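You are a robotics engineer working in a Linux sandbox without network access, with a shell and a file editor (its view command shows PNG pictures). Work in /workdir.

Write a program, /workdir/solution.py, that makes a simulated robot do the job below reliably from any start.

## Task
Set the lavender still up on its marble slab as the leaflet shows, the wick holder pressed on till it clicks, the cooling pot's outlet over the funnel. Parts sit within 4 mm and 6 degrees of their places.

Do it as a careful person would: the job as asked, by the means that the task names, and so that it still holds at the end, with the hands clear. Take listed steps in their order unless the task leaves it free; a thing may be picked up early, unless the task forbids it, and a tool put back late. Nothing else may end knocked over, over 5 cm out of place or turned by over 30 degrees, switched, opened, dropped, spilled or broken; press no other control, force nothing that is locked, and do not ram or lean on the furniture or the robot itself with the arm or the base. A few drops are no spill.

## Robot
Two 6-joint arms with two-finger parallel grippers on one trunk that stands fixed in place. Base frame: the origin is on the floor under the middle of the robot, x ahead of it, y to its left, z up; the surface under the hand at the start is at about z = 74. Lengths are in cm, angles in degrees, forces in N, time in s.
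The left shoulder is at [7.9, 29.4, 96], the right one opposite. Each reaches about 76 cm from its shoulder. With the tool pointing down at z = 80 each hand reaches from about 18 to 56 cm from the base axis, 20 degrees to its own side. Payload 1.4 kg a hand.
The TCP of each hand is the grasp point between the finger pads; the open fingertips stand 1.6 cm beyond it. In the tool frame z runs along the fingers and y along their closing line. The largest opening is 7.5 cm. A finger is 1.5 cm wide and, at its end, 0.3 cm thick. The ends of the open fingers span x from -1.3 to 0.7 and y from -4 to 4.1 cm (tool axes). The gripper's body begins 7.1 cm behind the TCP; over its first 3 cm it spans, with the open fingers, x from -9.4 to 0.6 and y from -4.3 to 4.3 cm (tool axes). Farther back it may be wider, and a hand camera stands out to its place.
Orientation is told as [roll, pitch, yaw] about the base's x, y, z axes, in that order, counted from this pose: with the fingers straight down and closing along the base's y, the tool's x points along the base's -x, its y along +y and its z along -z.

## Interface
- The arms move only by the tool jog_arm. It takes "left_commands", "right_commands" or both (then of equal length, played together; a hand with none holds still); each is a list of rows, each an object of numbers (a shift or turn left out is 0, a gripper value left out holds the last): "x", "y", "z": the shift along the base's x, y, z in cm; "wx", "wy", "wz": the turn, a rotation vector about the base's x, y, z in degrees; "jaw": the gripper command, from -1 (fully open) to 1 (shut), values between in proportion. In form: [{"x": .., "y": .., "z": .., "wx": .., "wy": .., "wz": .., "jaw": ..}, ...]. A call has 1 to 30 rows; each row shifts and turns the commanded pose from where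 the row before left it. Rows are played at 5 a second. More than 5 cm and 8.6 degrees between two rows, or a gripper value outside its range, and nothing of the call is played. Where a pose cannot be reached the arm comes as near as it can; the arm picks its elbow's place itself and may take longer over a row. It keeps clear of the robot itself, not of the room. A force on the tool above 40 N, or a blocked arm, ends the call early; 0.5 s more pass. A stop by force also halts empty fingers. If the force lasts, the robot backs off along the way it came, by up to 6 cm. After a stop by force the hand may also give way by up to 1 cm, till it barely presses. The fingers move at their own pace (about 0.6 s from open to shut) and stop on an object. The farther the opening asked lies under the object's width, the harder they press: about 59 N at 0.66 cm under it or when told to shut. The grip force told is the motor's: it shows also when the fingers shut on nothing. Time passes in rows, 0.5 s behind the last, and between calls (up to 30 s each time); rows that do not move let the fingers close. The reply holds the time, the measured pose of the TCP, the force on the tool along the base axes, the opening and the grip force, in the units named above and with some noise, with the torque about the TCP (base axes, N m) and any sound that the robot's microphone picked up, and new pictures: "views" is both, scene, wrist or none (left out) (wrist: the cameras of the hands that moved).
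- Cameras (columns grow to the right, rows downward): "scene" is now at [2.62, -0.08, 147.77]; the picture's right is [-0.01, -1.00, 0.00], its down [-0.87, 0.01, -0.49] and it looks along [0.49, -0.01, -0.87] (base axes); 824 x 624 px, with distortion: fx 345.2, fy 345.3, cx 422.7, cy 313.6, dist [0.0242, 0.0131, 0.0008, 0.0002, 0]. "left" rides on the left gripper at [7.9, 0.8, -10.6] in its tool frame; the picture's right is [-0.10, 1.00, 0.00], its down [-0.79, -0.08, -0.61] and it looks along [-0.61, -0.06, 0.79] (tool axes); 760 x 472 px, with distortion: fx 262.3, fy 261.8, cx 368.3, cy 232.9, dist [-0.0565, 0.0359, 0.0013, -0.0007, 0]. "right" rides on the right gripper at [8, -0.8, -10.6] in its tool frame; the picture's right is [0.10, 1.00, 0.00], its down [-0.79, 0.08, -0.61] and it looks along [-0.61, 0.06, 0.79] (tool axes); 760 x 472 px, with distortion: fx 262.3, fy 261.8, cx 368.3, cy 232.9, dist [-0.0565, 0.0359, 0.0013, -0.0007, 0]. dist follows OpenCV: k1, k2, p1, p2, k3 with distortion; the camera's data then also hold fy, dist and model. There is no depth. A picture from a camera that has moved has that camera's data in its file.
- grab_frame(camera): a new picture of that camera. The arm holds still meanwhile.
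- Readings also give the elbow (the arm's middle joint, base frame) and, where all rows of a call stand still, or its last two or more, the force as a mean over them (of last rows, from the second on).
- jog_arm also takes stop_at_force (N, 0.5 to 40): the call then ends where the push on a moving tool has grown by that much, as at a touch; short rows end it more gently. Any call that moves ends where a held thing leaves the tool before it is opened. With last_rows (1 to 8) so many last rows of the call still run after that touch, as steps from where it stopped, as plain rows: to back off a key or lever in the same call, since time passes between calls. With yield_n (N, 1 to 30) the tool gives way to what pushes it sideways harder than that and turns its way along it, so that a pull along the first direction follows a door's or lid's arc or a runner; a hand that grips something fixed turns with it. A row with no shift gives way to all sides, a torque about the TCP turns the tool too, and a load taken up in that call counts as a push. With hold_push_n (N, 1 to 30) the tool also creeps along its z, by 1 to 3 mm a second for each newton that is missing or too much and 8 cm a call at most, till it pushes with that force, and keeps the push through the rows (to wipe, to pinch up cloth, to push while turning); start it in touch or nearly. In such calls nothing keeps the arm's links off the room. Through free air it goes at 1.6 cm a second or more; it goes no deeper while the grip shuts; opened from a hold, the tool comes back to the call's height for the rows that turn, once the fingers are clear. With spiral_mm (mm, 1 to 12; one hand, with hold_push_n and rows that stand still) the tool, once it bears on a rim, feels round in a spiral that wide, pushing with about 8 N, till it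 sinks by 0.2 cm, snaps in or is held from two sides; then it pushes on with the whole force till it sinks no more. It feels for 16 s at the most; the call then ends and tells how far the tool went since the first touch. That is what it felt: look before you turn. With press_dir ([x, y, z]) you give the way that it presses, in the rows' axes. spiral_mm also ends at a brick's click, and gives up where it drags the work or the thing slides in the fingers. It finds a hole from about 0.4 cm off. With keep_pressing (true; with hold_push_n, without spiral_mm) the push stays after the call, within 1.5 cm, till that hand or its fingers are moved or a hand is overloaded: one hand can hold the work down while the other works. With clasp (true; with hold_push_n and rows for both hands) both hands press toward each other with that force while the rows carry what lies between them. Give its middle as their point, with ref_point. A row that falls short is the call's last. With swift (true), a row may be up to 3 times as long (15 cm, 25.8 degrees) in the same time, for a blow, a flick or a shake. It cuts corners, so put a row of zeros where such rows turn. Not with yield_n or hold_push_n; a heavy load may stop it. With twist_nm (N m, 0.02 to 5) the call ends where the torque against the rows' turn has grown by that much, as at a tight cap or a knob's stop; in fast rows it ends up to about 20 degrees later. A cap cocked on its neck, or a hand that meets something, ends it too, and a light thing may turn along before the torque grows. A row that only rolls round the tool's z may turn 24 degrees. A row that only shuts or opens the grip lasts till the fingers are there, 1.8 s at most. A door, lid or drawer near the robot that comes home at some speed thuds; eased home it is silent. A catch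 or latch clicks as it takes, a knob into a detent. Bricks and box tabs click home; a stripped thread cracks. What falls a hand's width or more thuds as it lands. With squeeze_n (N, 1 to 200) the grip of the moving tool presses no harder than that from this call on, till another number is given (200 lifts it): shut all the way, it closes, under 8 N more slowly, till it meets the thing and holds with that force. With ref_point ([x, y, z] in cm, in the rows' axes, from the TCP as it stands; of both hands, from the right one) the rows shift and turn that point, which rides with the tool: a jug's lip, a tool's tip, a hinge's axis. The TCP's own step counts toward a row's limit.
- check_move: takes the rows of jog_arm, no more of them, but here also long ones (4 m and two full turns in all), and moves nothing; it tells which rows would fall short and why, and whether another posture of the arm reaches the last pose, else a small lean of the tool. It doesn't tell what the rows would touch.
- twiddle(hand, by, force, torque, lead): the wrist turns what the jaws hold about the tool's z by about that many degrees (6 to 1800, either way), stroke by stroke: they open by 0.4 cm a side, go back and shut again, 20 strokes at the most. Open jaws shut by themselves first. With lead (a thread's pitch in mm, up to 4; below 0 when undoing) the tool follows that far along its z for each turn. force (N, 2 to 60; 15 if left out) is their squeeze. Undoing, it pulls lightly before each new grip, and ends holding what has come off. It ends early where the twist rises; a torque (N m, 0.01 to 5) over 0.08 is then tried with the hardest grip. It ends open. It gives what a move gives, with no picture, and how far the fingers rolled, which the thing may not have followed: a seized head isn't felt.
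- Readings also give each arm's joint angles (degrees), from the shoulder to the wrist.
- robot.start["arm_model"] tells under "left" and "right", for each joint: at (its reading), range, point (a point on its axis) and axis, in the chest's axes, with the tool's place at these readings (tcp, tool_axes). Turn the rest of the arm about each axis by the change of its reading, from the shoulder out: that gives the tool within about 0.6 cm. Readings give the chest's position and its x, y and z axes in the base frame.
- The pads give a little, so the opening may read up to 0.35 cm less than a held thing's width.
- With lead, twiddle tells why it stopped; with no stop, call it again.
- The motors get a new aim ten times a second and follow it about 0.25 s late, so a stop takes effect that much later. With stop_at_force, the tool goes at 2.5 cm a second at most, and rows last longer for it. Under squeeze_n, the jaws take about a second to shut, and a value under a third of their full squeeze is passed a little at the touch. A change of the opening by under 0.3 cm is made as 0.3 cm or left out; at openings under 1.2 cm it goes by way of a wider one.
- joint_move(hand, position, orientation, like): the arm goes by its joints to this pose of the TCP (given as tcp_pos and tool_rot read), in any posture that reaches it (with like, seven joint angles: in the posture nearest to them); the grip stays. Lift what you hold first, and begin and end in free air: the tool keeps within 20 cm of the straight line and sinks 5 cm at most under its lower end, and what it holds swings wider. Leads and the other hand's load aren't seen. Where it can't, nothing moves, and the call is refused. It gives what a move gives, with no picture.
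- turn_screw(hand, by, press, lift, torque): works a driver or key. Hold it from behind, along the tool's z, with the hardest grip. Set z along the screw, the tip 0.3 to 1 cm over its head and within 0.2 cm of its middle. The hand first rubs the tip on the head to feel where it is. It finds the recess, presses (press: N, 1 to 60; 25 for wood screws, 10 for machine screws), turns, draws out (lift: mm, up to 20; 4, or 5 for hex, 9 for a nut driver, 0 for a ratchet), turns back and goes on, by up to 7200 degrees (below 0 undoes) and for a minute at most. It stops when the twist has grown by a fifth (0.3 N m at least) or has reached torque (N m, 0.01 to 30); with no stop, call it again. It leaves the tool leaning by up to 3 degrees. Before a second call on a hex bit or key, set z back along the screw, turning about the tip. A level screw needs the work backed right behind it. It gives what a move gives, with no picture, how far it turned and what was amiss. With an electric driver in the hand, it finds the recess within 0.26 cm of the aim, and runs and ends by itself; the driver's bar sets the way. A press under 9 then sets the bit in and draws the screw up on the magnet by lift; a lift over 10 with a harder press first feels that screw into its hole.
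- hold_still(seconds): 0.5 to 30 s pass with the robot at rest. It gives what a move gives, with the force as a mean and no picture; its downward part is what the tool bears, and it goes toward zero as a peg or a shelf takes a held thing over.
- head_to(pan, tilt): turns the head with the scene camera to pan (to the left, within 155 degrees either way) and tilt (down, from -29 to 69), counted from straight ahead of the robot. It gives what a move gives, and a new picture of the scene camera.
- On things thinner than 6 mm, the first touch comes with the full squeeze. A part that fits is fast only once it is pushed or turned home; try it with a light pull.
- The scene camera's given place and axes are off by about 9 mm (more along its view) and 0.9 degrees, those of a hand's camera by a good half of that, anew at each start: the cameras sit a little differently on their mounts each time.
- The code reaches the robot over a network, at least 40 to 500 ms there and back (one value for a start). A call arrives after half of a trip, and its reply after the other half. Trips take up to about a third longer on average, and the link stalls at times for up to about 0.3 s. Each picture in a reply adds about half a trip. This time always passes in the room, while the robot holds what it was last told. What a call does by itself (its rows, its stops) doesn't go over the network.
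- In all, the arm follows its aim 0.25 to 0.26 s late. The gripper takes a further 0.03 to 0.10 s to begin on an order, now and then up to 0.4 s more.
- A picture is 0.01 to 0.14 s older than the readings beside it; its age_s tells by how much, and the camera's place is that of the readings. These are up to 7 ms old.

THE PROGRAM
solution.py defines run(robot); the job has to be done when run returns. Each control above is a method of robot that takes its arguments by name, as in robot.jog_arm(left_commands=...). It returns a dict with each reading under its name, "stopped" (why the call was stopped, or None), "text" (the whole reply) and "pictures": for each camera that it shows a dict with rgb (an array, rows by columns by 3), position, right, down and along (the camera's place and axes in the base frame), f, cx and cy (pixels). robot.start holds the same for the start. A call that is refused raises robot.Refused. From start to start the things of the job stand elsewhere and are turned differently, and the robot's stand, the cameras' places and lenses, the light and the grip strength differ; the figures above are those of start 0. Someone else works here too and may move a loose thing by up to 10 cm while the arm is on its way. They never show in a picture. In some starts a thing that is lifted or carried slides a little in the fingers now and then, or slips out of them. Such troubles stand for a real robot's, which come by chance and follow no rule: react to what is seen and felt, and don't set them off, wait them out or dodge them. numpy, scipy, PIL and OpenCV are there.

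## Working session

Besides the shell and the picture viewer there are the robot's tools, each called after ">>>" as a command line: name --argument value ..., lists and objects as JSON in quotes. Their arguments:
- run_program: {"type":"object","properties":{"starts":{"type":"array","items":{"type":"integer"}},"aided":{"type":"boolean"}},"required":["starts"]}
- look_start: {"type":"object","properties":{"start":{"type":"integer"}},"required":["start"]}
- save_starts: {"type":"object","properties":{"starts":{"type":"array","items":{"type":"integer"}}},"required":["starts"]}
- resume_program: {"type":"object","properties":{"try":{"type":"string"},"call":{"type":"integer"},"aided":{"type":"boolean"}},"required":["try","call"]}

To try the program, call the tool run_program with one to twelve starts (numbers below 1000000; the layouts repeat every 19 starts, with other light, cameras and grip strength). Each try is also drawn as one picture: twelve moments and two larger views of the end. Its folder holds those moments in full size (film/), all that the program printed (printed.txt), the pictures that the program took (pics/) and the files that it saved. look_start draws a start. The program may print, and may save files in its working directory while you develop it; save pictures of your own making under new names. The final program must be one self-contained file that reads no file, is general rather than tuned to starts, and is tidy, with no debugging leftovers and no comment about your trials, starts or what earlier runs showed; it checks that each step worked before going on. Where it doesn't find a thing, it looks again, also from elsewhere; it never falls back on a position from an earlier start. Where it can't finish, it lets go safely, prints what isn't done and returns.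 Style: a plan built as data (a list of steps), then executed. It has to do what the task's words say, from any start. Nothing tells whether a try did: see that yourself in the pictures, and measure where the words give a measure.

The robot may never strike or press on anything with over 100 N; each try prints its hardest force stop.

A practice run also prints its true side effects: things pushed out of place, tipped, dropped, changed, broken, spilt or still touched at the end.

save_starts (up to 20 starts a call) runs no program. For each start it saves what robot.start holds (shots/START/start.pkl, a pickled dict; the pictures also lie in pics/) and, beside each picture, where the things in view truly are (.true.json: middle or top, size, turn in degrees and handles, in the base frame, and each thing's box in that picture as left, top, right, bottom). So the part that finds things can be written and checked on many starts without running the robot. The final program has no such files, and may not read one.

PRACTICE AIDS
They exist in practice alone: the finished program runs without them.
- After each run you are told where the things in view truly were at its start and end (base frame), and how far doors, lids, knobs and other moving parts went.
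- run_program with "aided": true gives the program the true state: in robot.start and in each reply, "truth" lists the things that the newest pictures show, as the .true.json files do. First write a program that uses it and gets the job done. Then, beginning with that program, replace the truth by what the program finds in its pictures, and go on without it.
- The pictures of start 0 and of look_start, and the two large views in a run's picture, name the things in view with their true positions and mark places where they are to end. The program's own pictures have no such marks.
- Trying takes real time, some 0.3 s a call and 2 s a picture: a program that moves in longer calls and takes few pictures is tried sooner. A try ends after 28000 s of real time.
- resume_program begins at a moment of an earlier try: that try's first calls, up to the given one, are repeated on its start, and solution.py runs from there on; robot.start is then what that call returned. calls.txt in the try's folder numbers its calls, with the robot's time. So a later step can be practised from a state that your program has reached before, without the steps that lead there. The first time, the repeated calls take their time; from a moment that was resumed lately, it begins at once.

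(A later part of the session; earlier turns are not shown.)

```bash
cd /workdir/dev; cat src/70_plan.py src/72_grips.py; cat logger.py lg.py held.py sz.py sv.py
```

```text
# ----------------------------------------------------------------------------------- planning

FAR = 4.0
TRAVEL_GAP = 2.6
PACE = np.array([0.2, 0.2, 0.16, 0.13, 0.13, 0.13])
TRUNK = Part("black", [Block("black", (-12, -42, 70), (13, 42, 91)), Block("black", (-6, -7, 91), (7, 7, 155))])
PARKED = {hand: LINKAGES[hand].solve(pose((25, 48 * side, 100), aim(40.0 * side, 0.0))) for hand, side in SIDES.items()}
OTHER = {"left": "right", "right": "left"}


class Room:
    """What one arm has to keep clear of, with the opening and the load that it has."""

    def __init__(self, scene, hand, things, opening, load=np.zeros((0, 3)), other_posture=None):
        self.linkage, self.things, self.opening, self.load = LINKAGES[hand], things, opening, load
        self.bias = scene.bias(hand, scene.postures[hand][0])
        other = LINKAGES[OTHER[hand]]
        centres, radii = other.spheres(PARKED[OTHER[hand]] if other_posture is None else other_posture, WIDEST)
        self.other_arm = [(centre, radius + 2) for centre, radius in zip(centres, radii) if radius > 3]

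    def gaps(self, joints):
        """The spheres' centres at these readings, and how far each is from touching anything."""
        centres, radii = self.linkage.spheres(joints + self.bias, self.opening, self.load)
        points, size = centres.reshape(-1, 3), np.tile(radii, len(joints))
        gap = np.minimum(points[:, 2] - TABLE - size, FAR)
        for part, frame in self.things:
            near = norm(points - apply(frame, part.middle)) < part.radius + size + FAR
            if near.any():
                gap[near] = np.minimum(gap[near], part.distance(local(frame, points[near])) - size[near])
        for centre, radius in self.other_arm:
            gap = np.minimum(gap, norm(points - centre) - radius - size)
        gap = gap.reshape(centres.shape[:2])
        count = len(radii) - self.linkage.limb_count
        hand = centres[:, :count]
        own = [TRUNK.distance(hand.reshape(-1, 3)).reshape(-1, count)]
        own += [norm(hand - centres[:, k, None]) - radii[k] + 1 for k in range(count, count + 8)]
        gap[:, :count] = np.minimum(gap[:, :count], np.min(own, axis=0) - radii[:count])
        return centres, gap

    def awkwardness(self, tools, lifts, care=1.0):
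        """How ill the arm is placed at tool poses and above them; infinite where it can't be there."""
        joints = self.linkage.solve(raised(tools[..., None, :, :], np.array(lifts))) - self.bias
        spare, bend = joint_room(joints).min(-1), joints[..., 2].min(-1) - JOINT_LOW[2]
        cost = np.where(spare > 2.5 * care, 3 * np.exp(-abs(spare) / 9) + 4 * np.exp(-abs(bend) / 14), np.inf)
        within = np.isfinite(cost)
        if within.any():
            gaps = self.gaps(joints[within].reshape(-1, 6))[1].reshape(within.sum(), len(lifts), -1).min(1)
            fingers, rest = np.split(gaps, [2 * len(self.linkage.finger)], axis=1)
            rest = rest.min(1)
            blocked = (fingers.min(1) < 0.08 * care) | (rest < 0.4 * care)
            cramped = 0.1 * np.exp(-abs(fingers) / 0.4).sum(1) + 5 * np.exp(-abs(rest) / 1.1) + 5 * np.exp(-abs(rest) / 0.3)
            cost[within] += np.where(blocked, np.inf, cramped)
        return cost

    def route(self, start, goal, random):
        """Waypoints from one posture to another by a lazily checked road map, and a safe speed."""
        ends = np.array([start, goal])
        end_centres, end_gaps = self.gaps(ends)

        def clear(postures):
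            centres, gap = self.gaps(postures)
            away = norm(centres[:, None] - end_centres)
            return (gap >= np.minimum((end_gaps - 0.25 + 0.1 * margin * away).min(1), margin)).all(1)

        def passable(a, b):
            return clear(np.linspace(a, b, int(abs(b - a) @ PACE * 2) + 3)[1:-1]).all()

        margin = TRAVEL_GAP
        if passable(start, goal):
            return ends, 1.0
        lifts = self.linkage.solve(raised(self.linkage.tool(ends)[:, None], np.array([3, 6, 10, 15, 21, 28])))
        for count, spread, margin in ((50, 0.6, TRAVEL_GAP), (160, 1.0, 1.9), (300, 1.5, 1.2)):
            strays = start + random.uniform(-0.1, 1.1, (count, 1)) * (goal - start)
            strays += spread * random.normal((0, -12, -5, 8, 0, 0), (14, 18, 20, 22, 14, 20), (count, 6))
            nodes = np.vstack([lifts.reshape(-1, 6), strays])
            nodes = nodes[joint_room(nodes) > 2]
            nodes = np.vstack([ends, nodes[clear(nodes)]])
            cost, checked = norm((nodes[:, None] - nodes) * PACE) + 1.0, set()
            cost[0, 1] = cost[1, 0] = np.inf
            for _ in range(120):
                length, before = dijkstra(cost, indices=0, return_predecessors=True)
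                if np.isinf(length[1]):
                    break
                path = [1]
                while path[0] != 0:
                    path.insert(0, before[path[0]])
                for a, b in zip(path, path[1:]):
                    if (a, b) not in checked and not passable(nodes[a], nodes[b]):
                        cost[a, b] = cost[b, a] = np.inf
                        break
                    checked.add((a, b))
                else:
                    return nodes[path], margin / TRAVEL_GAP
        raise Trouble("no free way for the arm")


EASY = 3.2


@dataclass
class Transfer:
    """One way to take a part to a seat: the hand, its grip, and the tool's pose in the part's frame."""
    cost: float
    step: Step
    hand: str = ""
    grip: Grip = None
    tool: np.ndarray = None

    @property
    def rise(self):
        """How far the hand goes straight up from the part to be clear of it."""
        return max(KIT[self.step.part].height - self.grip.tips + 2.2, 4.5)

    @property
    def lifts(self):
        """The heights above the seat at which the arm has to have room."""
        return 0, 1.5, max(self.step.approach, self.rise)


def seat(scene, step):
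    """The pose that a part has when it sits in its seat."""
    if not step.onto:
        return standing(step.seat, step.turn)
    at = apply(scene.frame(step.onto), np.array(step.seat))[0]
    if step.also:
        span = (apply(scene.frame(step.also), KIT[step.also].height * UP)[0] - at) * (1, 1, 0)
        return standing(at + (span - unit(span) * KIT[step.part].feet[1, 0]) / 2, heading(span))
    base = scene.frame("pipe rest" if step.onto == "pipe rest" else "slab")
    return standing(at, heading(base[:3, 0]) + step.turn)


@cache
def strangeness(part, hand, grip):
    """A cost for each tool pose of a grip: for its lean, and if its camera would miss the part's tip."""
    cost = ((180 - lean(grip.tools)) / 50) ** 2 + 2.0 * grip.meagre
    for index in np.ndindex(cost.shape) if part.tip else ():
        eye, tip = grip.tools[index] @ MOUNTS[hand], np.array([part.tip], float)
        right, down, along = local(eye, tip)[0]
        in_view = abs(right) < 1.2 * along and -0.78 * along < down < 0.33 * along
        cost[index] += 1.5 * (not in_view or part.shapes[0].hides(tip, eye[:3, 3])[0])
    return cost


def best_transfer(scene, step, start):
    """The least awkward way to take a part from a pose to its seat in one go."""
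    part, goal, others = KIT[step.part], seat(scene, step), scene.placed(step.part)
    turns, ways = range(0, len(AZIMUTHS), max(part.period // 5, 1)), []
    for hand, grip in product(SIDES, part.grips):
        way = Transfer(np.inf, step, hand, grip)
        taking = Room(scene, hand, others + [(part, start)], grip.opening)
        cost = taking.awkwardness(start @ grip.tools, (0, 1.5, way.rise), care=0.3)
        if np.isfinite(cost).any():
            giving = Room(scene, hand, others + [(part, goal)], grip.opening).awkwardness(goal @ grip.tools, way.lifts)
            cost += np.min([np.roll(giving, k, axis=1) for k in turns], axis=0) + strangeness(part, hand, grip)
        ways.append(replace(way, cost=cost.min(), tool=grip.tools.reshape(-1, 4, 4)[cost.argmin()]))
    return min(ways, key=lambda way: way.cost)


def stopovers(scene, name, random):
    """Places where a part can be put down to be gripped anew."""
    if name == "pipe":
        stops = [replace(PIPE_AT_REST, turn=turn) for turn in PIPE_TURNS]
    else:
        stops = [Step(name, "", (x, y, TABLE), 0.3, turn=turn)
                 for x, y, turn in random.uniform((33, -35, 0), (58, 35, 360), (200, 3))]
    for stop in stops:
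        skin = apply(seat(scene, stop), KIT[name].skin)
        if all(other.distance(local(frame, skin)).min() > 2.5 for other, frame in scene.placed(name, stop.onto)):
            yield stop


def next_transfer(scene, step, random):
    """Straight to the seat where that is easy, else to the best stopover on the way."""
    start = scene.frame(step.part)
    best = best_transfer(scene, step, start)
    lowest = best.cost
    for stop in islice(stopovers(scene, step.part, random), 10):
        if lowest < EASY:
            break
        leg = best_transfer(scene, stop, start)
        if leg.cost + 0.7 < lowest:
            cost = max(leg.cost, best_transfer(scene, step, seat(scene, stop)).cost) + 0.7
            if cost < lowest:
                best, lowest = leg, cost
    if np.isinf(lowest):
        raise Trouble(f"no arm can take the {step.part} to its place")
    return best


class Landing:
    """The way of a held part down into a seat, at the yaw that suits the arm best as the part now hangs."""

    def __init__(self, arm, transfer):
        self.arm, self.scene, self.transfer, self.step = arm, arm.scene, transfer, transfer.step
        self.name, self.part = self.step.part, KIT[self.step.part]
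        turns = standing((0, 0, 0), np.arange(0, 360.0, self.part.period or 5))
        tools = seat(self.scene, self.step) @ turns @ np.linalg.inv(self.scene.frames[self.name])
        room = Room(self.scene, arm.hand, self.scene.placed(self.name), transfer.grip.opening)
        costs = room.awkwardness(tools, transfer.lifts, care=0.3)
        self.cost, self.turn, self.aside = costs.min(), turns[costs.argmin()], (0, 0, 0)

    @property
    def goal(self):
        return seat(self.scene, self.step) @ pose(self.aside) @ self.turn

    @property
    def height(self):
        """How far the part's highest foot is above its seat."""
        return (apply(self.scene.frame(self.name), self.part.feet) - apply(self.goal, self.part.feet))[:, 2].max()

    def tool(self, lift):
        return raised(self.goal, lift) @ np.linalg.inv(self.scene.frames[self.name])

    def trim(self, lift, tolerance, tries):
        feet = apply(self.scene.frames[self.name], self.part.feet)
        weights = np.r_[1, 1, 0.45, np.array([3, 3, 3 if self.part.period else 0.5]) + norm(feet[-1] - feet[0]) / 3]
        self.arm.trim(self.tool(lift), feet.mean(0), weights, tolerance, tries)
"""dev wrapper: runs still.run and logs"""
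import sys,os,time,pickle,copy,traceback,cv2,numpy as np
import still as S
from lay import NAMES
def run(robot):
    t0=time.time(); f=open('log.pkl','wb'); st={'truth':{}, 'n':0,'step':'','pic':None}
    def put(*e): pickle.dump(e,f); f.flush()
    def truth(r):
        T={NAMES[t['name']]:t for t in r.get('truth',None) or [] if t['name'] in NAMES}; st['truth']=T; return T
    class Spy:
        Refused=robot.Refused; start=robot.start
        def __getattr__(s,name):
            def call(**k):
                r=getattr(robot,name)(**k); st['n']+=1; st['time']=r.get('time')
                put('call',st['n'],st['step'],name,k,{a:b for a,b in r.items() if a not in('pictures','truth')},truth(r) if r.get('pictures') else None,time.time()-t0,sys._getframe(1).f_code.co_name,stack()); return r
            return call
    def stack(): return '/'.join(x.name for x in traceback.extract_stack() if x.filename.endswith('still.py') and x.name not in('run','jog','follow','play'))
    view,see,nt=S.Scene.view,S.Scene.see,S.next_transfer
    def view2(s,camera,picture): st['pic']=picture; return view(s,camera,picture)
    def see2(s,v,camera,main=None,mishap=None):
        before=pickle.dumps(s); fits=see(s,v,camera,main,mishap); doubts={main:mishap} if main else None; p=dict(st['pic']); p['rgb']=cv2.imencode('.png',p['rgb'])[1]
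        put('see',st['n'],st['step'],camera,p,before,doubts,{n:(x.quality,x.surprise,x.outline.share) for n,x in fits.items()},{n:s.frame(n) for n in list(s.frames)+list(S.SIDES)},st['truth'],stack()); return fits
    def nt2(scene,step,*a,**k):
        st['step']=step.part; t=nt(scene,step,*a,**k); put('plan',st['n'],step.part,t); return t
    S.Scene.view,S.Scene.see,S.next_transfer=view2,see2,nt2
    fo=S.Arm.follow
    def fo2(a,postures,**k):
        q0,l0,lag=a.joints,a.load,a.lag; fo(a,postures,**k); put('follow',st['n'],st['step'],dict(h=a.hand,q0=q0,goal=postures[-1],q=a.joints,cmd=a.command,sense=a.sense,load0=l0,load=a.load,give=a.give(a.joints),lag=lag,stack=stack()))
    S.Arm.follow=fo2
    def pr(*a): put('print',st['n'],st['step'],' '.join(map(str,a))); print(f'[{st["n"]}]',*a)
    S.print=pr
    try: S.run(Spy())
    except Exception: print(traceback.format_exc())
    print('calls',st['n'],'sim',st.get('time'),'real',round(time.time()-t0))
from kitfit import *
import glob
def load(run):
    f=open(glob.glob(f'/workdir/runs/{run}/log.pkl')[0],'rb'); E=[]
    while True:
        try: E.append(pickle.load(f))
        except Exception: return E
def pic(e):
    p=dict(e[4]); p['rgb']=cv2.imdecode(p['rgb'],1); return p
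def centre(n,F):
    k=KIT[n]; c={'pot':(1.93,0,3.75),'pipe':(6.75,0,4.75),'pipe rest':(6.75,-2.5,3.24),'slab':(0,0,1)}.get(n,(0,0,k.height/2)); return apply(F,np.array(c,float))[0]
def world_yaw(E):
    """yaw of the belief's frame against the true one, from the parts at the first pick"""
    T={}
    for e in E:
        if e[0]=='see':
            T={**e[9],**T}; F=e[8]
            if e[2]=='wick holder': break
    N=[n for n in T if n in F and n not in('leaflet','burner','wick holder')]
    if len(N)<3: return np.eye(3)
    A=np.array([centre(n,F[n])[:2]@[1,1j] for n in N]); B=np.array([np.array(T[n]['centre'][:2])@[1,1j] for n in N])
    for _ in range(2):
        r=np.vdot(A-A.mean(),B-B.mean()); r/=abs(r); k=abs((A-A.mean())*r-B+B.mean())<1.5; A,B=(A[k],B[k]) if k.sum()>2 else (A,B)
    return about(UP,np.degrees(np.angle(r)))
def show(E,lo=0,hi=9999,calls=True):
    W=world_yaw(E)
    for e in E:
        if not lo<=e[1]<=hi: continue
        if e[0]=='call' and calls:
            _,n,step,name,k,r,T,rt,_,stack=e; h=k.get('hand') or ('left' if 'left_commands' in k else 'right'); rows=k.get(h+'_commands',[])
            extra=[l for l in r['text'].split('\n') if not re.match(r'(time|left_|right_|chest|head pan|picture|left joints|right joints|stops so far)',l)]
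            print(f'{n} t{r["time"]:.0f} r{rt:.0f} {stack.split("/",1)[-1]} {len(rows)}r',{a:b for a,b in k.items() if a in('hold_push_n','squeeze_n')} or '',np.array(r[h+'_tcp_pos']),'F',np.round(r[h+'_ft_force']),'w',r[h+'_gripper_width'],' '.join(extra)[:300])
        if e[0]=='see':
            _,n,step,cam,p,before,doubts,Q,F,T,stack=e; o=f'   see{n} '+' '.join(f'{a[:3]}{q*100:.0f}'+(f'/{s:.0f}' if s>6 else '') for a,(q,s,sh) in Q.items() if sh>.3 or a==step)
            st=next((s for s in PLAN if s.part==step),None)
            if st and step in T and step in F:
                ref=st.onto if st.onto in T and 'place' in stack else 'slab'
                if ref in T:
                    tr=np.array(T[step]['centre'])-T[ref]['centre']; es=W@(centre(step,F[step])-centre(ref,F[ref])); o+=f' | true-{ref[:3]} {tr} err {es-tr} tilt {T[step].get("tilt")}/{lean(F[step]):.1f}'
            print(o)
        if e[0]=='follow' and calls and e[3]['load']!=e[3]['load0']: print(f"   load {e[3]['load']:.2f}")
        if e[0]=='plan': t=e[3]; print(f'PLAN {e[2]} onto {t.step.onto} {t.hand} cost {t.cost:.1f} pitch {np.degrees(np.arccos(-t.tool[2,2])):.0f}')
        if e[0]=='print': print('PRINT',e[3])
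if __name__=='__main__':
    show(load(sys.argv[1]),*[int(a) for a in sys.argv[2:]])
from lg import *
for run in sys.argv[1:]:
    E=load(run); W=world_yaw(E); print('==',run); line=''; last=None
    for e in E:
        if e[0]=='see':
            _,n,step,cam,p,before,doubts,Q,F,T,stack=e
            if step not in T or step not in F or cam=='head': continue
            sc=pickle.loads(before); held=sc.carriers.get(step)
            if step!=last: print(line); line=f'{step[:6]:6}'; last=step
            st=next(s for s in PLAN if s.part==step); ref=st.onto if st.onto in T and 'place' in stack else None
            o=f' {n}{"H" if held else ""} q{Q.get(step,(0,))[0]*100:.0f} t{T[step].get("tilt")}/{lean(F[step]):.0f}'
            if ref:
                d=W@(centre(step,F[step])-centre(ref,F[ref]))-(np.array(T[step]['centre'])-T[ref]['centre']); o+=f' e{norm(d[:2])*10:.0f},{d[2]*10:.0f}'
            if held and (T[step].get('tilt',0)>2 or lean(F[step])>2.5): o+='!!'
            line+=o+' |'
        if e[0]=='print': line+=' ['+e[3][:50]+']'
    print(line)
from sv import *
def zoom(e,name,dots=True,n=370):
    sc=pickle.loads(e[5]); p=pic(e); v=View(p); F=e[8]; v.eye=F[e[3]]
    if e[3]!='head': h=e[3].split()[0]; v.mask_fingers(F[h],sc.openings[h])
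    im=overlay(v,KIT[name],F[name],[(KIT[m],F[m]) for m in F if m in KIT and m!=name],n,dots); cv2.putText(im,f'{e[1]} {e[7].get(name,(0,))[0]:.2f}',(5,18),0,.55,(255,255,0),1); return im
if __name__=='__main__':
    ims=[]
    for a in sys.argv[2:]:
        run,ns=a.split(':'); E=load(run)
        for n in ns.split(','):
            ims+=[zoom(e,sys.argv[1],'n' not in n) for e in E if e[0]=='see' and e[1]==int(n.rstrip('n'))]
    save('../pics/a.png',ims,4)
from lg import *
def draw(e,names=None,crop=None,k=1.0):
    p=pic(e); v=View(p); F=e[8]; v.eye=F[e[3]]; im=(255*(p['rgb']/255)**.75).astype('uint8'); im=cv2.resize(im,None,fx=k,fy=k,interpolation=cv2.INTER_CUBIC)
    if e[3]!='head': h=e[3].split()[0]; v.mask_fingers(F[h],pickle.loads(e[5]).openings[h])
    for n in F:
        if n in KIT and (names is None or n in names):
            o=Outline(v,KIT[n],F[n],[(KIT[m],F[m]) for m in F if m in KIT and m!=n])
            if len(o.rows):
                for q in o.drawn(F[n])[0]: cv2.circle(im,tuple(int(x) for x in ((q+.5)*k-.5)*16),12,(0,255,0),-1,cv2.LINE_AA,4)
    if crop: im=im[int(crop[1]*k):int(crop[3]*k),int(crop[0]*k):int(crop[2]*k)]
    im=np.ascontiguousarray(im[::-1,::-1] if e[3]!='head' else im); cv2.putText(im,f'{e[1]} {e[2]}',(5,18),0,.55,(255,255,0),1); return im
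if __name__=='__main__':
    ims=[]; C={}
    for a in sys.argv[1:]:
        run,ns=a.split(':'); E=load(run)
        for n in ns.split(','):
            for e in E:
                if e[0]=='see' and e[1]==int(n.rstrip('wn')): ims.append(cv2.resize(draw(e,() if 'n' in n else None),(560,420),interpolation=cv2.INTER_AREA) if 'w' in n or e[3]=='head' else draw(e,() if 'n' in n else None,crop=(168,40,568,340),k=1.4))
    save('../pics/a.png',ims,3 if len(ims)>4 else 2)
```

```bash
cd /workdir/dev; export OMP_NUM_THREADS=1 OPENBLAS_NUM_THREADS=1; python held.py 019_start5 019_start2 019_start10 019_start3 | cut -c1-700
```

```text
== 019_start5

burner 25 q36 t0/0 | 26 q42 t0/0 | 29H q57 t0/0 | 30H q55 t1/0 e4,-1 | 31H q57 t0/0 e2,-1 | 33H q54 t1/0 e3,-1 | 36 q45 t0/0 e1,-0 |
wick h 38 q53 t0/0 | 39 q0 t0/0 | 42H q44 t0/0 | 43H q37 t1/0 e0,1 | 44H q37 t1/0 e1,0 | 47H q38 t1/0 e0,-0 | 55 q40 t0/0 e0,-0 |
trivet 57 q37 t0/0 | 58 q35 t0/0 | 61H q39 t1/1 | 62H q38 t1/0 e1,0 | 63H q43 t0/0 e1,-0 | 65H q44 t1/0 e1,-0 | 68 q45 t0/0 e1,-0 |
boiler 70 q33 t0/0 | 71 q31 t0/0 | 75H q45 t0/1 | 76H q43 t0/1 e1,0 | 77H q46 t1/0 e1,1 | 82H q49 t1/0 e1,0 | 85 q43 t0/0 e0,1 |
column 89 q65 t0/0 | 90 q59 t0/0 | 93H q60 t0/1 | 94H q54 t0/1 e1,1 | 95H q49 t0/0 e1,0 | 99H q53 t1/1 e1,1 | 103 q53 t0/0 e1,0 | 107 q30 t0/0 | 108 q30 t0/0 | 111H q44 t1/1 | 112H q47 t1/1 e1,0 | 113H q42 t0/0 e1,0 | 115H q56 t0/0 e2,-0 | 118 q42 t0/0 e2,0 |
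sieve  120 q20 t0/0 | 121 q29 t0/0 | 124H q35 t1/0 | 125H q32 t0/0 e4,-2 | 126H q38 t0/0 e4,-2 | 134H q61 t1/1 e3,-2 | 137 q50 t0/0 e2,-1 |
dome   141 q55 t0/0 | 142 q48 t0/0 | 146H q50 t1/1 | 147H q46 t1/1 e1,1 | 148H q45 t1/1 e1,1 | 150H q42 t1/1 e1,1 | 154 q47 t0/0 e0,-0 | 158 q40 t0/0 | 159 q36 t0/0 | 163H q36 t0/1 | 164H q44 t1/0 e1,1 | 165H q40 t0/0 e0,1 | 167H q49 t0/0 e1,1 | 171 q45 t0/0 e1,-0 |
flask  173 q39 t0/0 | 174 q29 t0/0 | 179H q26 t1/0 | 180H q35 t0/0 e2,-0 | 181H q31 t0/0 e1,-0 | 184H q28 t0/0 e1,-1 | 187 q33 t0/0 e1,-0 |
funnel 189 q68 t0/0 | 190 q50 t0/0 | 194H q39 t1/1 | 195H q34 t1/0 e1,0 | 196H q40 t1/0 e1,0 | 198H q38 t8/9 e0,-0!! | 201H q35 t1/1 e1,-0 | 204H q39 t1/0 e3,2 | 207H q44 t2/0 e33,6 | 210H q41 t2/0 e32,6 | 213 q12 t61/0 e58,45 | [Trouble with the funnel: the funnel is not where i] 220 q0 t61/0 | 222 q0 t61/0 | 224 q0 t61/0 | 226 q0 t61/0 | 230 q0 t61/0 | 232 q0 t61/0 | 234 q0 t61/0 | [Trouble with the funnel: the funnel is nowhere to ] 239 q0 t61/0 | 241 q0 t61/0 | 243 q0 t61/0 | 245 q0 t61/0 | 249 q0 t61/0 | 251 q0 t61/0 | 253 q0 t61/0 | [Trouble with the funnel: the funnel is nowhere to ] 258 q0 t61/0 | 260 q0 t61/0 | 262 q0 t61/0 | 264 q0 t61/0 | 268 q0 t61/0 | 270 q0 t61/0 | 272 q0 t61/0
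== 019_start2

burner 27 q58 t0/0 | 28 q53 t0/0 | 32H q56 t0/0 | 33H q59 t1/1 e1,1 | 34H q55 t0/0 e1,1 | 39H q67 t0/0 e1,1 | 42 q60 t0/0 e1,-0 |
wick h 44 q42 t0/0 | 45 q38 t0/0 | 48H q57 t0/0 | 49H q56 t1/0 e0,-0 | 50H q57 t1/0 e0,0 | 52H q53 t0/0 e1,-1 | 59 q56 t0/0 e0,-0 |
trivet 61 q58 t0/0 | 62 q54 t0/0 | 65H q50 t2/2 | 66H q50 t1/0 e0,1 | 67H q50 t0/0 e0,0 | 70H q49 t0/0 e0,0 | 74 q47 t0/0 e0,-0 |
boiler 76 q47 t0/0 | 77 q47 t0/0 | 80H q44 t1/1 | 81H q53 t0/1 e0,1 | 82H q53 t1/0 e0,0 | 87H q54 t1/0 e1,1 | 91 q45 t0/0 e1,1 |
column 93 q47 t0/0 | 94 q50 t0/0 | 98H q49 t0/0 | 99H q48 t1/0 e1,0 | 100H q52 t0/1 e1,1 | 103H q56 t0/0 e1,0 | 107 q53 t0/0 e1,0 |
sieve  109 q35 t0/0 | 110 q40 t0/0 | 116H q51 t1/0 | 117H q63 t0/1 e1,-1 | 118H q61 t1/0 e1,-0 | 123H q61 t1/0 e0,-0 | 125 q66 t0/0 e1,-1 |
dome   127 q52 t0/0 | 128 q50 t0/0 | 132H q48 t0/0 | 133H q45 t0/0 e1,1 | 134H q43 t0/1 e1,1 | 136H q54 t0/0 e1,0 | 139 q56 t0/0 e1,-0 |
flask  143 q54 t0/0 | 144 q49 t0/0 | 147H q47 t0/1 | 148H q50 t1/0 e0,1 | 149H q55 t1/0 e1,0 | 151H q51 t1/0 e0,0 | 154 q55 t0/0 e1,-0 |
funnel 156 q71 t0/0 | [Trouble with the funnel: the funnel stands elsewhe] 160 q60 t0/0 | 161 q47 t0/0 | 165H q53 t0/0 | 166H q68 t0/0 e1,0 | 167H q56 t1/0 e1,-0 | 170H q51 t2/1 e4,2 | 173H q54 t1/1 e7,5 | 178H q55 t5/4 e15,6!! | 181H q58 t1/1 e16,6 | 185H q65 t1/0 e20,7 | 188 q6 t61/0 e56,47 | [Trouble with the funnel: the funnel is not where i] 195 q0 t61/0 | 197 q0 t61/0 | 199 q0 t61/0 | 201 q0 t61/0 | 205 q0 t61/0 | 207 q0 t61/0 | 209 q0 t61/0 | 211 q0 t61/0 | [Trouble with the funnel: the funnel is nowhere to ] 216 q44 t61/57 | 220 q24 t61/55 | [Trouble with the funnel: the funnel stands elsewhe] 224 q11 t61/55 | [Trouble with the funnel: the funnel is not where i] 231 q39 t61/57 | 235 
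== 019_start10

burner 27 q49 t0/0 | 28 q40 t0/0 | 31H q56 t0/1 | 32H q64 t1/1 e0,-0 | 33H q62 t1/0 e0,0 | 38H q69 t1/1 e1,1 | 41 q61 t0/0 e1,-0 |
wick h 43 q62 t0/0 | 44 q45 t0/0 | 47H q41 t1/1 | 48H q38 t1/1 e2,2 | 49H q37 t0/0 e2,1 | 53H q36 t1/2 e2,1 | 59H q40 t3/1 e1,1!! | 64H q39 t2/0 e1,1 | 69 q47 t1/0 e0,-0 |
trivet 71 q58 t0/0 | 72 q55 t0/0 | 75H q53 t1/1 | 76H q47 t1/0 e0,-0 | 77H q47 t1/0 e0,0 | 81H q48 t0/0 e1,0 | 84 q53 t0/0 e0,-0 |
boiler 86 q45 t0/0 | 87 q52 t0/0 | 91H q57 t0/0 | 92H q56 t1/0 e0,1 | 93H q53 t1/0 e1,1 | 97H q56 t0/0 e1,1 | 100 q52 t0/0 e1,1 |
column 102 q45 t0/0 | 103 q42 t0/0 | 107H q58 t0/0 | 108H q50 t1/1 e1,1 | 109H q51 t1/0 e1,-0 | 114H q53 t1/0 e1,0 | 117 q48 t0/0 e1,1 |
sieve  121 q30 t0/0 | 122 q29 t0/0 | 125H q53 t0/1 | 126H q51 t0/0 e1,-0 | 127H q47 t0/0 e1,-0 | 130H q53 t0/0 e1,0 | 132 q63 t0/0 e0,-1 |
dome   136 q61 t0/0 | 137 q54 t0/0 | 140H q54 t0/0 | 141H q48 t1/0 e1,1 | 142H q47 t1/0 e2,0 | 147H q50 t1/0 e0,1 | 151 q54 t0/0 e1,-0 |
flask  155 q60 t0/0 | 156 q48 t0/0 | 160H q51 t0/0 | 161H q58 t0/0 e1,0 | 162H q65 t1/0 e1,0 | 167H q57 t1/0 e1,0 | 170 q64 t0/0 e1,-0 |
funnel 172 q81 t0/0 | 173 q71 t0/0 | 176H q63 t0/0 | 177H q62 t0/0 e1,0 | 178H q62 t1/0 e1,1 | 180H q64 t1/0 e0,0 | 182 q79 t0/0 e0,1 |
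pedest 184 q61 t0/0 | 185 q65 t0/0 | 188H q60 t0/0 | 189H q55 t0/0 e1,0 | 190H q50 t1/0 e1,1 | 192H q53 t0/0 e1,0 | 195 q55 t0/0 e1,-0 |
pot    197 q57 t0/0 | 198 q57 t0/0 | 202H q59 t0/0 | 203H q55 t0/0 e1,1 | 204H q55 t0/0 e2,0 | 208H q51 t0/0 e1,1 | 211 q63 t0/0 e1,1 | 213 q66 t0/0 | 214 q66 t0/0 | 217H q72 t3/2!! | 218H q71 t0/1 e2,1 | 219H q72 t0/0 e2,1 | 221H q69 t0/0 e1,1 | 224 q67 t0/0 e1,1 |
coil   227 q56 t0/0 | 228 q57 t0/0 | 232H q56 t1/1 | 233H q59 t1/1 e2,1 | 234H q54 t0/0 e1,1 | 243H q52 t0/0 e2,-0 | 246 q55 t0/0 e2,0 |
pipe   248 q58 t0/0 | 249 q55 t0/0 | 252H q56 t0/0 | 253H q52 t0/0 e1,0 | 254H q51 t0/0 e1,0 | 256H q44 t2/2 e4,-1 | 259H q27 t1/1 e14,-1 | 264H q25 t0/1 e14,-2 | 267 q13 t19/0 e12,16 | [Trouble with the pipe: the pipe is not where it sh] 274 q9 t19/0 | [Trouble with the pipe: the pipe is not where it sh] 281 q13 t19/0 | [Trouble with the pipe: the pipe is not where it sh] 288 q13 t19/0 | [Trouble with the pipe: the pipe is not where it sh] 295 q10 t19/0 | [Trouble with the pipe: the pipe is not where it sh] 302 q9 t19/0 | [Trouble with the pipe: the pipe is not where it sh] 309 q9 t19/0 | [Trouble with the pipe: the pipe is not where it sh] 316 q6 t19/0 | [Trouble with the pipe: the pipe is
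== 019_start3

burner 27 q56 t0/0 | 28 q50 t0/0 | 32H q54 t0/0 | 33H q55 t1/0 e0,2 | 34H q38 t1/0 e1,1 | 37H q50 t1/0 e1,1 | 40 q62 t0/0 e1,0 |
wick h 42 q60 t0/0 | 43 q66 t0/0 | 46H q60 t0/0 | 47H q44 t1/1 e0,1 | 48H q44 t1/0 e0,-0 | 51H q35 t3/0 e0,-0!! | 59 q59 t0/0 e0,-1 |
trivet 61 q52 t0/0 | 62 q53 t0/0 | 66H q39 t2/1 | 67H q38 t1/0 e0,1 | 68H q37 t1/0 e0,1 | 73H q37 t1/0 e1,0 | 76 q39 t0/0 e1,-0 |
boiler 78 q43 t0/0 | 79 q41 t0/0 | 83H q46 t0/1 | 84H q51 t0/0 e0,1 | 85H q50 t1/0 e1,1 | 90H q51 t1/0 e0,1 | 94 q53 t0/0 e1,1 |
column 96 q48 t0/0 | 97 q51 t0/0 | 100H q50 t1/1 | 101H q47 t1/1 e1,1 | 102H q44 t0/0 e1,1 | 105H q49 t0/0 e1,0 | 109 q48 t0/0 e0,0 |
sieve  111 q48 t0/0 | 112 q43 t0/0 | 115H q46 t0/1 | 116H q55 t1/0 e1,0 | 117H q55 t1/0 e1,-0 | 121H q60 t1/0 e1,0 | 124 q57 t0/0 e1,-1 |
dome   126 q56 t0/0 | 127 q52 t0/0 | 130H q52 t1/1 | 131H q48 t1/0 e1,1 | 132H q46 t1/0 e1,0 | 135H q55 t1/0 e1,-0 | 139 q59 t0/0 e0,-0 |
flask  143 q22 t0/0 | 144 q26 t0/0 | 147H q31 t0/0 | 148H q32 t1/0 e4,-1 | 149H q34 t1/1 e3,-1 | 154H q33 t1/1 e4,-2 | 157 q33 t0/0 e2,-1 |
funnel 159 q39 t0/0 | 160 q35 t0/0 | 163H q51 t0/0 | 164H q49 t1/0 e2,0 | 165H q47 t1/0 e2,-0 | 168H q39 t1/0 e3,1 | 170 q31 t0/0 e1,1 |
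pedest 172 q52 t0/0 | 173 q46 t0/0 | 176H q41 t0/0 | 177H q40 t1/1 e2,-1 | 178H q42 t1/0 e2,-0 | 183H q43 t1/0 e1,-0 | 187 q52 t0/0 e1,-0 |
pot    189 q52 t0/0 | 190 q42 t0/0 | 193H q38 t3/1!! | 194H q38 t2/1 e1,0 | 195H q38 t2/1 e1,-0 | 198H q40 t2/0 e2,-1 | 202 q53 t0/0 e2,1 |
coil   204 q52 t0/0 | 205 q38 t0/0 | 208H q53 t0/1 | 209H q58 t1/1 e3,0 | 210H q46 t1/0 e4,0 | 216H q0 t1/0 e4,0 | 219 q32 t0/0 e2,0 |
pipe   221 q45 t0/0 | 222 q53 t0/0 | 227H q51 t0/0 | 228H q46 t1/0 e1,0 | 229H q48 t1/1 e1,0 | 232H q44 t1/0 e1,-0 | 236 q43 t0/0 e1,1 |
thermo 238 q45 t0/0 | 239 q54 t0/0 | 242H q59 t0/0 | 243H q75 t0/1 e2,1 | 244H q71 t0/0 e2,1 | 249H q76 t1/0 e1,1 | 251 q33 t0/0 e1,-0 | [The still is set up.]
```

```bash
cd /workdir/dev; export OMP_NUM_THREADS=1 OPENBLAS_NUM_THREADS=1; python lg.py 019_start5 194 213 | cut -c1-260; python lg.py 019_start2 165 188 | cut -c1-260; python lg.py 019_start10 252 267 | cut -c1-260
```

```text
194 t451 r1988 attempt/pick/glide 7r  [ 32.68 -31.72  81.21] F [ 0.  0. -3.] w 3.49 
   load 0.17
   see194 sla42 pip70 tri21 fla33 fun39 | true-sla [-16.1 -17.1   4.8] err [0.03 0.03 0.03] tilt 1/0.5
195 t459 r2038 attempt/place/carry/go/travel 26r  [52.77 -3.55 85.83] F [-8. -4. -2.] w 3.49 
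   load 0.26
   see195 sla52 fla38 fun34 | true-fla [0.2 0.1 6.4] err [ 0.07 -0.04  0.  ] tilt 1/0.3
196 t461 r2051 attempt/place/lower/glide 5r  [52.78 -3.51 84.29] F [ 1. -0.  2.] w 3.49 
   load 0.34
   see196 sla50 fla40 fun40 | true-fla [0.1 0.2 4.9] err [ 0.09 -0.07  0.  ] tilt 1/0.1
197 t463 r2061 attempt/place/lower/trim/trim 3r  [52.62 -3.59 83.58] F [-2. -1.  1.] w 3.49 
198 t465 r2083 attempt/place/lower/glide 6r  [53.47 -3.16 83.26] F [2. 1. 6.] w 3.43 
   see198 sla49 fla35 fun38 | true-fla [0.7 0.5 4. ] err [-0.   -0.04 -0.02] tilt 8/9.5
199 t468 r2116 attempt/place/lower/glide 7r  [53.48 -3.42 83.15] F [4. 3. 1.] w 3.4 
200 t469 r2129 attempt/place/glide 4r  [53.7  -3.33 84.64] F [-0. -0. -2.] w 3.4 
201 t471 r2139 attempt/place/lower/glide 5r  [53.21 -3.59 84.18] F [-0.  1.  1.] w 3.4 
   see201 sla48 fla34 fun35 | true-fla [0.4 0.3 5.1] err [ 0.07 -0.02 -0.03] tilt 1/0.8
202 t473 r2150 attempt/place/lower/trim/trim 3r  [52.98 -3.7  83.67] F [2. 2. 1.] w 3.4 
203 t474 r2156 attempt/place/lower/trim/trim 3r  [52.7  -3.9  83.52] F [-3. -0. -0.] w 3.4 
204 t476 r2176 attempt/place/lower/glide 7r  [53.28 -3.44 82.77] F [-0.  1.  4.] w 3.4 
   see204 sla51 fla19 fun39 | true-fla [0.3 0.3 3.5] err [0.27 0.16 0.24] tilt 1/0.2
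205 t478 r2208 attempt/place/lower/glide 5r  [53.64 -3.33 82.9 ] F [6. 4. 1.] w 3.4 
206 t480 r2223 attempt/place/glide 4r  [53.69 -3.25 84.29] F [-1. -1. -4.] w 3.4 
207 t481 r2234 attempt/place/lower/glide 5r  [53.15 -3.33 83.92] F [1. 1. 3.] w 3.4 
   see207 sla47 fla10 fun44 | true-fla [-1.9 -1.8  4.3] err [2.44 2.18 0.57] tilt 2/0.4
208 t483 r2246 attempt/place/lower/trim/trim 3r  [52.99 -3.37 83.71] F [ 5.  3. -1.] w 3.4 
209 t484 r2253 attempt/place/lower/trim/trim 3r  [52.74 -3.51 83.49] F [-1. -0. -1.] w 3.4 
210 t486 r2265 attempt/place/lower/glide 7r  [53.12 -3.3  82.41] F [ 1. -1.  2.] w 3.4 
   see210 sla49 fla13 fun41 | true-fla [-1.8 -1.8  2.8] err [2.31 2.15 0.56] tilt 2/0.5
211 t489 r2278 attempt/place/lower/glide 4r  [53.13 -3.3  82.08] F [1. 1. 1.] w 3.4 
212 t490 r2285 attempt/place/release/set_opening 1r  [53.12 -3.3  82.05] F [-1. -1.  2.] w 5.6 
213 t492 r2294 attempt/place/release/glide 8r  [53.05 -3.44 86.21] F [-0. -1. -2.] w 5.6 
   see213 fla7 fun12 | true-fla [-4.9 -2.5 -1.7] err [5.12 2.65 4.51] tilt 61/0.0
PRINT Trouble with the funnel: the funnel is not where it should be.
165 t428 r1754 attempt/pick/glide 8r  [ 72.79 -14.59  82.27] F [-2.  0. -2.] w 3.43 
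   load 0.03
   see165 pip34 fun53 | true-sla [ 25.5 -24.2   5.2] err [-0.02 -0.21  0.  ] tilt 0/0.1
166 t434 r1790 attempt/place/carry/go/travel 18r  [47.82 -2.33 85.65] F [ 4.  1. -1.] w 3.4 
   load 0.07
   see166 sla63/7 fla52 boi56 tri50 bur65 wic30 fun68 | true-fla [ 0.1 -0.2  5.8] err [ 0.04 -0.11  0.05] tilt 0/0.3
167 t436 r1809 attempt/place/lower/glide 5r  [47.7  -1.95 84.22] F [ 0. -1.  1.] w 3.4 
   load 0.11
   see167 sla65 fla42 boi51 tri53 bur48 wic33 fun56 | true-fla [0.1 0.2 4.6] err [ 0.02 -0.05 -0.01] tilt 1/0.2
168 t439 r1822 attempt/place/lower/trim/trim 3r  [47.61 -2.02 83.71] F [-1. -0.  3.] w 3.4 
169 t440 r1830 attempt/place/lower/trim/trim 3r  [47.64 -2.04 83.76] F [ 0. -0.  0.] w 3.4 
170 t442 r1852 attempt/place/lower/glide 6r  [48.17 -1.83 83.32] F [-1. -1.  5.] w 3.4 
   see170 sla62 fla12 boi62 tri53 bur53 wic27 fun51 | true-fla [0.2 0.2 3.5] err [0.29 0.34 0.22] tilt 2/1.4
171 t445 r1891 attempt/place/lower/glide 5r  [48.4  -1.84 83.31] F [-1.  0.  4.] w 3.4 
172 t447 r1914 attempt/place/glide 5r  [48.24 -1.84 84.94] F [ 0.  0. -3.] w 3.4 
173 t449 r1925 attempt/place/lower/glide 5r  [47.86 -2.3  84.42] F [-1. -0.  1.] w 3.4 
   see173 sla61 fla20 boi61 tri52 bur61 wic30 fun54 | true-fla [-0.4 -0.4  4.3] err [0.53 0.53 0.49] tilt 1/0.6
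174 t451 r1945 attempt/place/lower/trim/trim 3r  [47.87 -2.18 84.22] F [-4.  1.  3.] w 3.4 
175 t453 r1962 attempt/place/lower/trim/trim 3r  [47.92 -2.18 84.28] F [0. 1. 1.] w 3.4 
176 t454 r1983 attempt/place/lower/trim/trim 3r  [47.9  -2.15 84.28] F [-1.  0.  1.] w 3.4 
177 t456 r2003 attempt/place/lower/trim/trim 3r  [47.92 -2.17 84.27] F [-1. -1.  0.] w 3.4 
178 t458 r2036 attempt/place/lower/glide 7r  [48.76 -1.62 84.12] F [-1.  1.  5.] w 3.4 
   see178 sla59 fla7 boi65 tri50 bur53 wic30 fun55 | true-fla [ 0.1 -0.1  4. ] err [1.11 0.98 0.57] tilt 5/4.2
179 t461 r2073 attempt/place/lower/glide 7r  [48.77 -1.66 84.09] F [2. 1. 6.] w 3.4 
180 t463 r2090 attempt/place/glide 4r  [48.74 -1.66 84.59] F [ 0. -0. -3.] w 3.4 
181 t465 r2104 attempt/place/lower/glide 6r  [48.03 -2.54 84.5 ] F [1. 0. 2.] w 3.4 
   see181 sla58 fla8 boi66 tri56 bur54 wic29 fun58 | true-fla [-0.9 -1.1  4.3] err [1.27 1.05 0.59] tilt 1/0.7
182 t467 r2116 attempt/place/lower/trim/trim 3r  [47.56 -2.56 83.8 ] F [ 0. -0.  2.] w 3.4 
183 t469 r2125 attempt/place/lower/trim/trim 3r  [47.78 -2.76 83.81] F [ 0. -0. -1.] w 3.4 
184 t470 r2133 attempt/place/lower/trim/trim 3r  [47.66 -2.73 83.8 ] F [ 0.  1. -1.] w 3.4 
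185 t472 r2151 attempt/place/lower/glide 6r  [47.7  -2.57 82.66] F [0. 0. 2.] w 3.4 
   see185 sla60 fla10 boi69 tri50 bur57 wic38 fun65 | true-fla [-1.5 -1.4  2.3] err [1.55 1.31 0.71] tilt 1/0.3
186 t475 r2179 attempt/place/lower/glide 3r  [47.68 -2.63 82.47] F [0. 1. 3.] w 3.4 
187 t476 r2193 attempt/place/release/set_opening 1r  [47.66 -2.55 82.51] F [0. 1. 3.] w 5.61 
188 t478 r2202 attempt/place/release/glide 7r  [47.52 -2.57 86.97] F [ 0.  0. -2.] w 5.61 
   see188 sla54 fla10 boi63 tri48 bur64 wic35 fun6 | true-fla [-4.2 -3.8 -1.9] err [4.23 3.72 4.68] tilt 61/0.0
PRINT Trouble with the funnel: the funnel is not where it should be.
252 t562 r2624 attempt/pick/glide 8r  [ 63.36 -36.16  87.91] F [-1.  0. -4.] w 1.5 
   load 0.94
   see252 pip44 the40 pip56 | true-sla [ 17.4 -29.4   8.7] err [ 0.39  0.13 -0.07] tilt 0/0.2
253 t567 r2651 attempt/place/carry/go/travel 16r  [ 45.48  -4.9  104.16] F [-4. -4. -4.] w 1.5 
   load 0.84
   see253 dom63/8 pip52 | true-dom [ 0.3 -6.3  5.2] err [ 0.08 -0.01  0.04] tilt 0/0.4
254 t569 r2665 attempt/place/lower/glide 5r  [ 45.58  -5.2  102.76] F [4. 4. 2.] w 1.5 
   load 0.88
   see254 dom60 pip51 | true-dom [ 0.3 -6.4  3.8] err [0.07 0.02 0.04] tilt 0/0.3
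255 t571 r2675 attempt/place/lower/trim/trim 3r  [ 45.59  -5.4  102.6 ] F [3. 2. 1.] w 1.5 
256 t573 r2699 attempt/place/lower/glide 7r  [ 45.69  -5.45 101.83] F [3. 4. 2.] w 1.48 
   see256 dom55 pip44 | true-dom [ 0.3 -6.8  3.1] err [ 0.37  0.05 -0.06] tilt 2/1.5
257 t575 r2731 attempt/place/lower/glide 4r  [ 45.89  -5.35 101.71] F [-1.  0.  4.] w 1.48 
258 t576 r2745 attempt/place/glide 4r  [ 45.89  -5.38 103.23] F [-3. -3. -4.] w 1.45 
259 t578 r2756 attempt/place/lower/glide 5r  [ 45.64  -5.31 103.41] F [3. 3. 1.] w 1.45 
   see259 dom63 pip27 | true-dom [-0.9 -6.5  4.5] err [ 1.37 -0.03 -0.14] tilt 1/0.8
260 t580 r2770 attempt/place/lower/trim/trim 3r  [ 45.51  -5.33 102.3 ] F [-1. -1.  1.] w 1.45 
261 t581 r2777 attempt/place/lower/trim/trim 3r  [ 45.64  -5.34 102.95] F [-0. -1. -3.] w 1.45 
262 t582 r2784 attempt/place/lower/trim/trim 3r  [ 45.8   -5.29 102.71] F [-2. -1.  0.] w 1.45 
263 t584 r2790 attempt/place/lower/trim/trim 3r  [ 45.81  -5.28 102.69] F [-2. -1. -2.] w 1.45 
264 t586 r2812 attempt/place/lower/glide 7r  [ 45.61  -5.19 101.1 ] F [1. 1. 1.] w 1.45 
   see264 dom50 the63 pip25 | true-dom [-0.8 -6.6  2.2] err [ 1.37  0.   -0.18] tilt 0/0.6
265 t588 r2849 attempt/place/release/push 4r  [ 45.65  -5.08 101.04] F [1. 0. 4.] w 1.45 
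266 t589 r2859 attempt/place/release/set_opening 1r  [ 45.67  -5.11 101.02] F [-1.  1.  2.] w 3.65 
267 t591 r2865 attempt/place/release/glide 7r  [ 45.81  -5.07 105.53] F [-4. -2. -3.] w 3.65 
   see267 dom52 pip13 | true-dom [-0.7 -6.3  0.5] err [ 1.19 -0.28  1.64] tilt 19/0.0
PRINT Trouble with the pipe: the pipe is not where it should be.
```

```bash
cd /workdir/dev; export OMP_NUM_THREADS=1 OPENBLAS_NUM_THREADS=1; python sv.py 019_start5:196,198,201 019_start2:167,170,173
```

```text
(no output)
```

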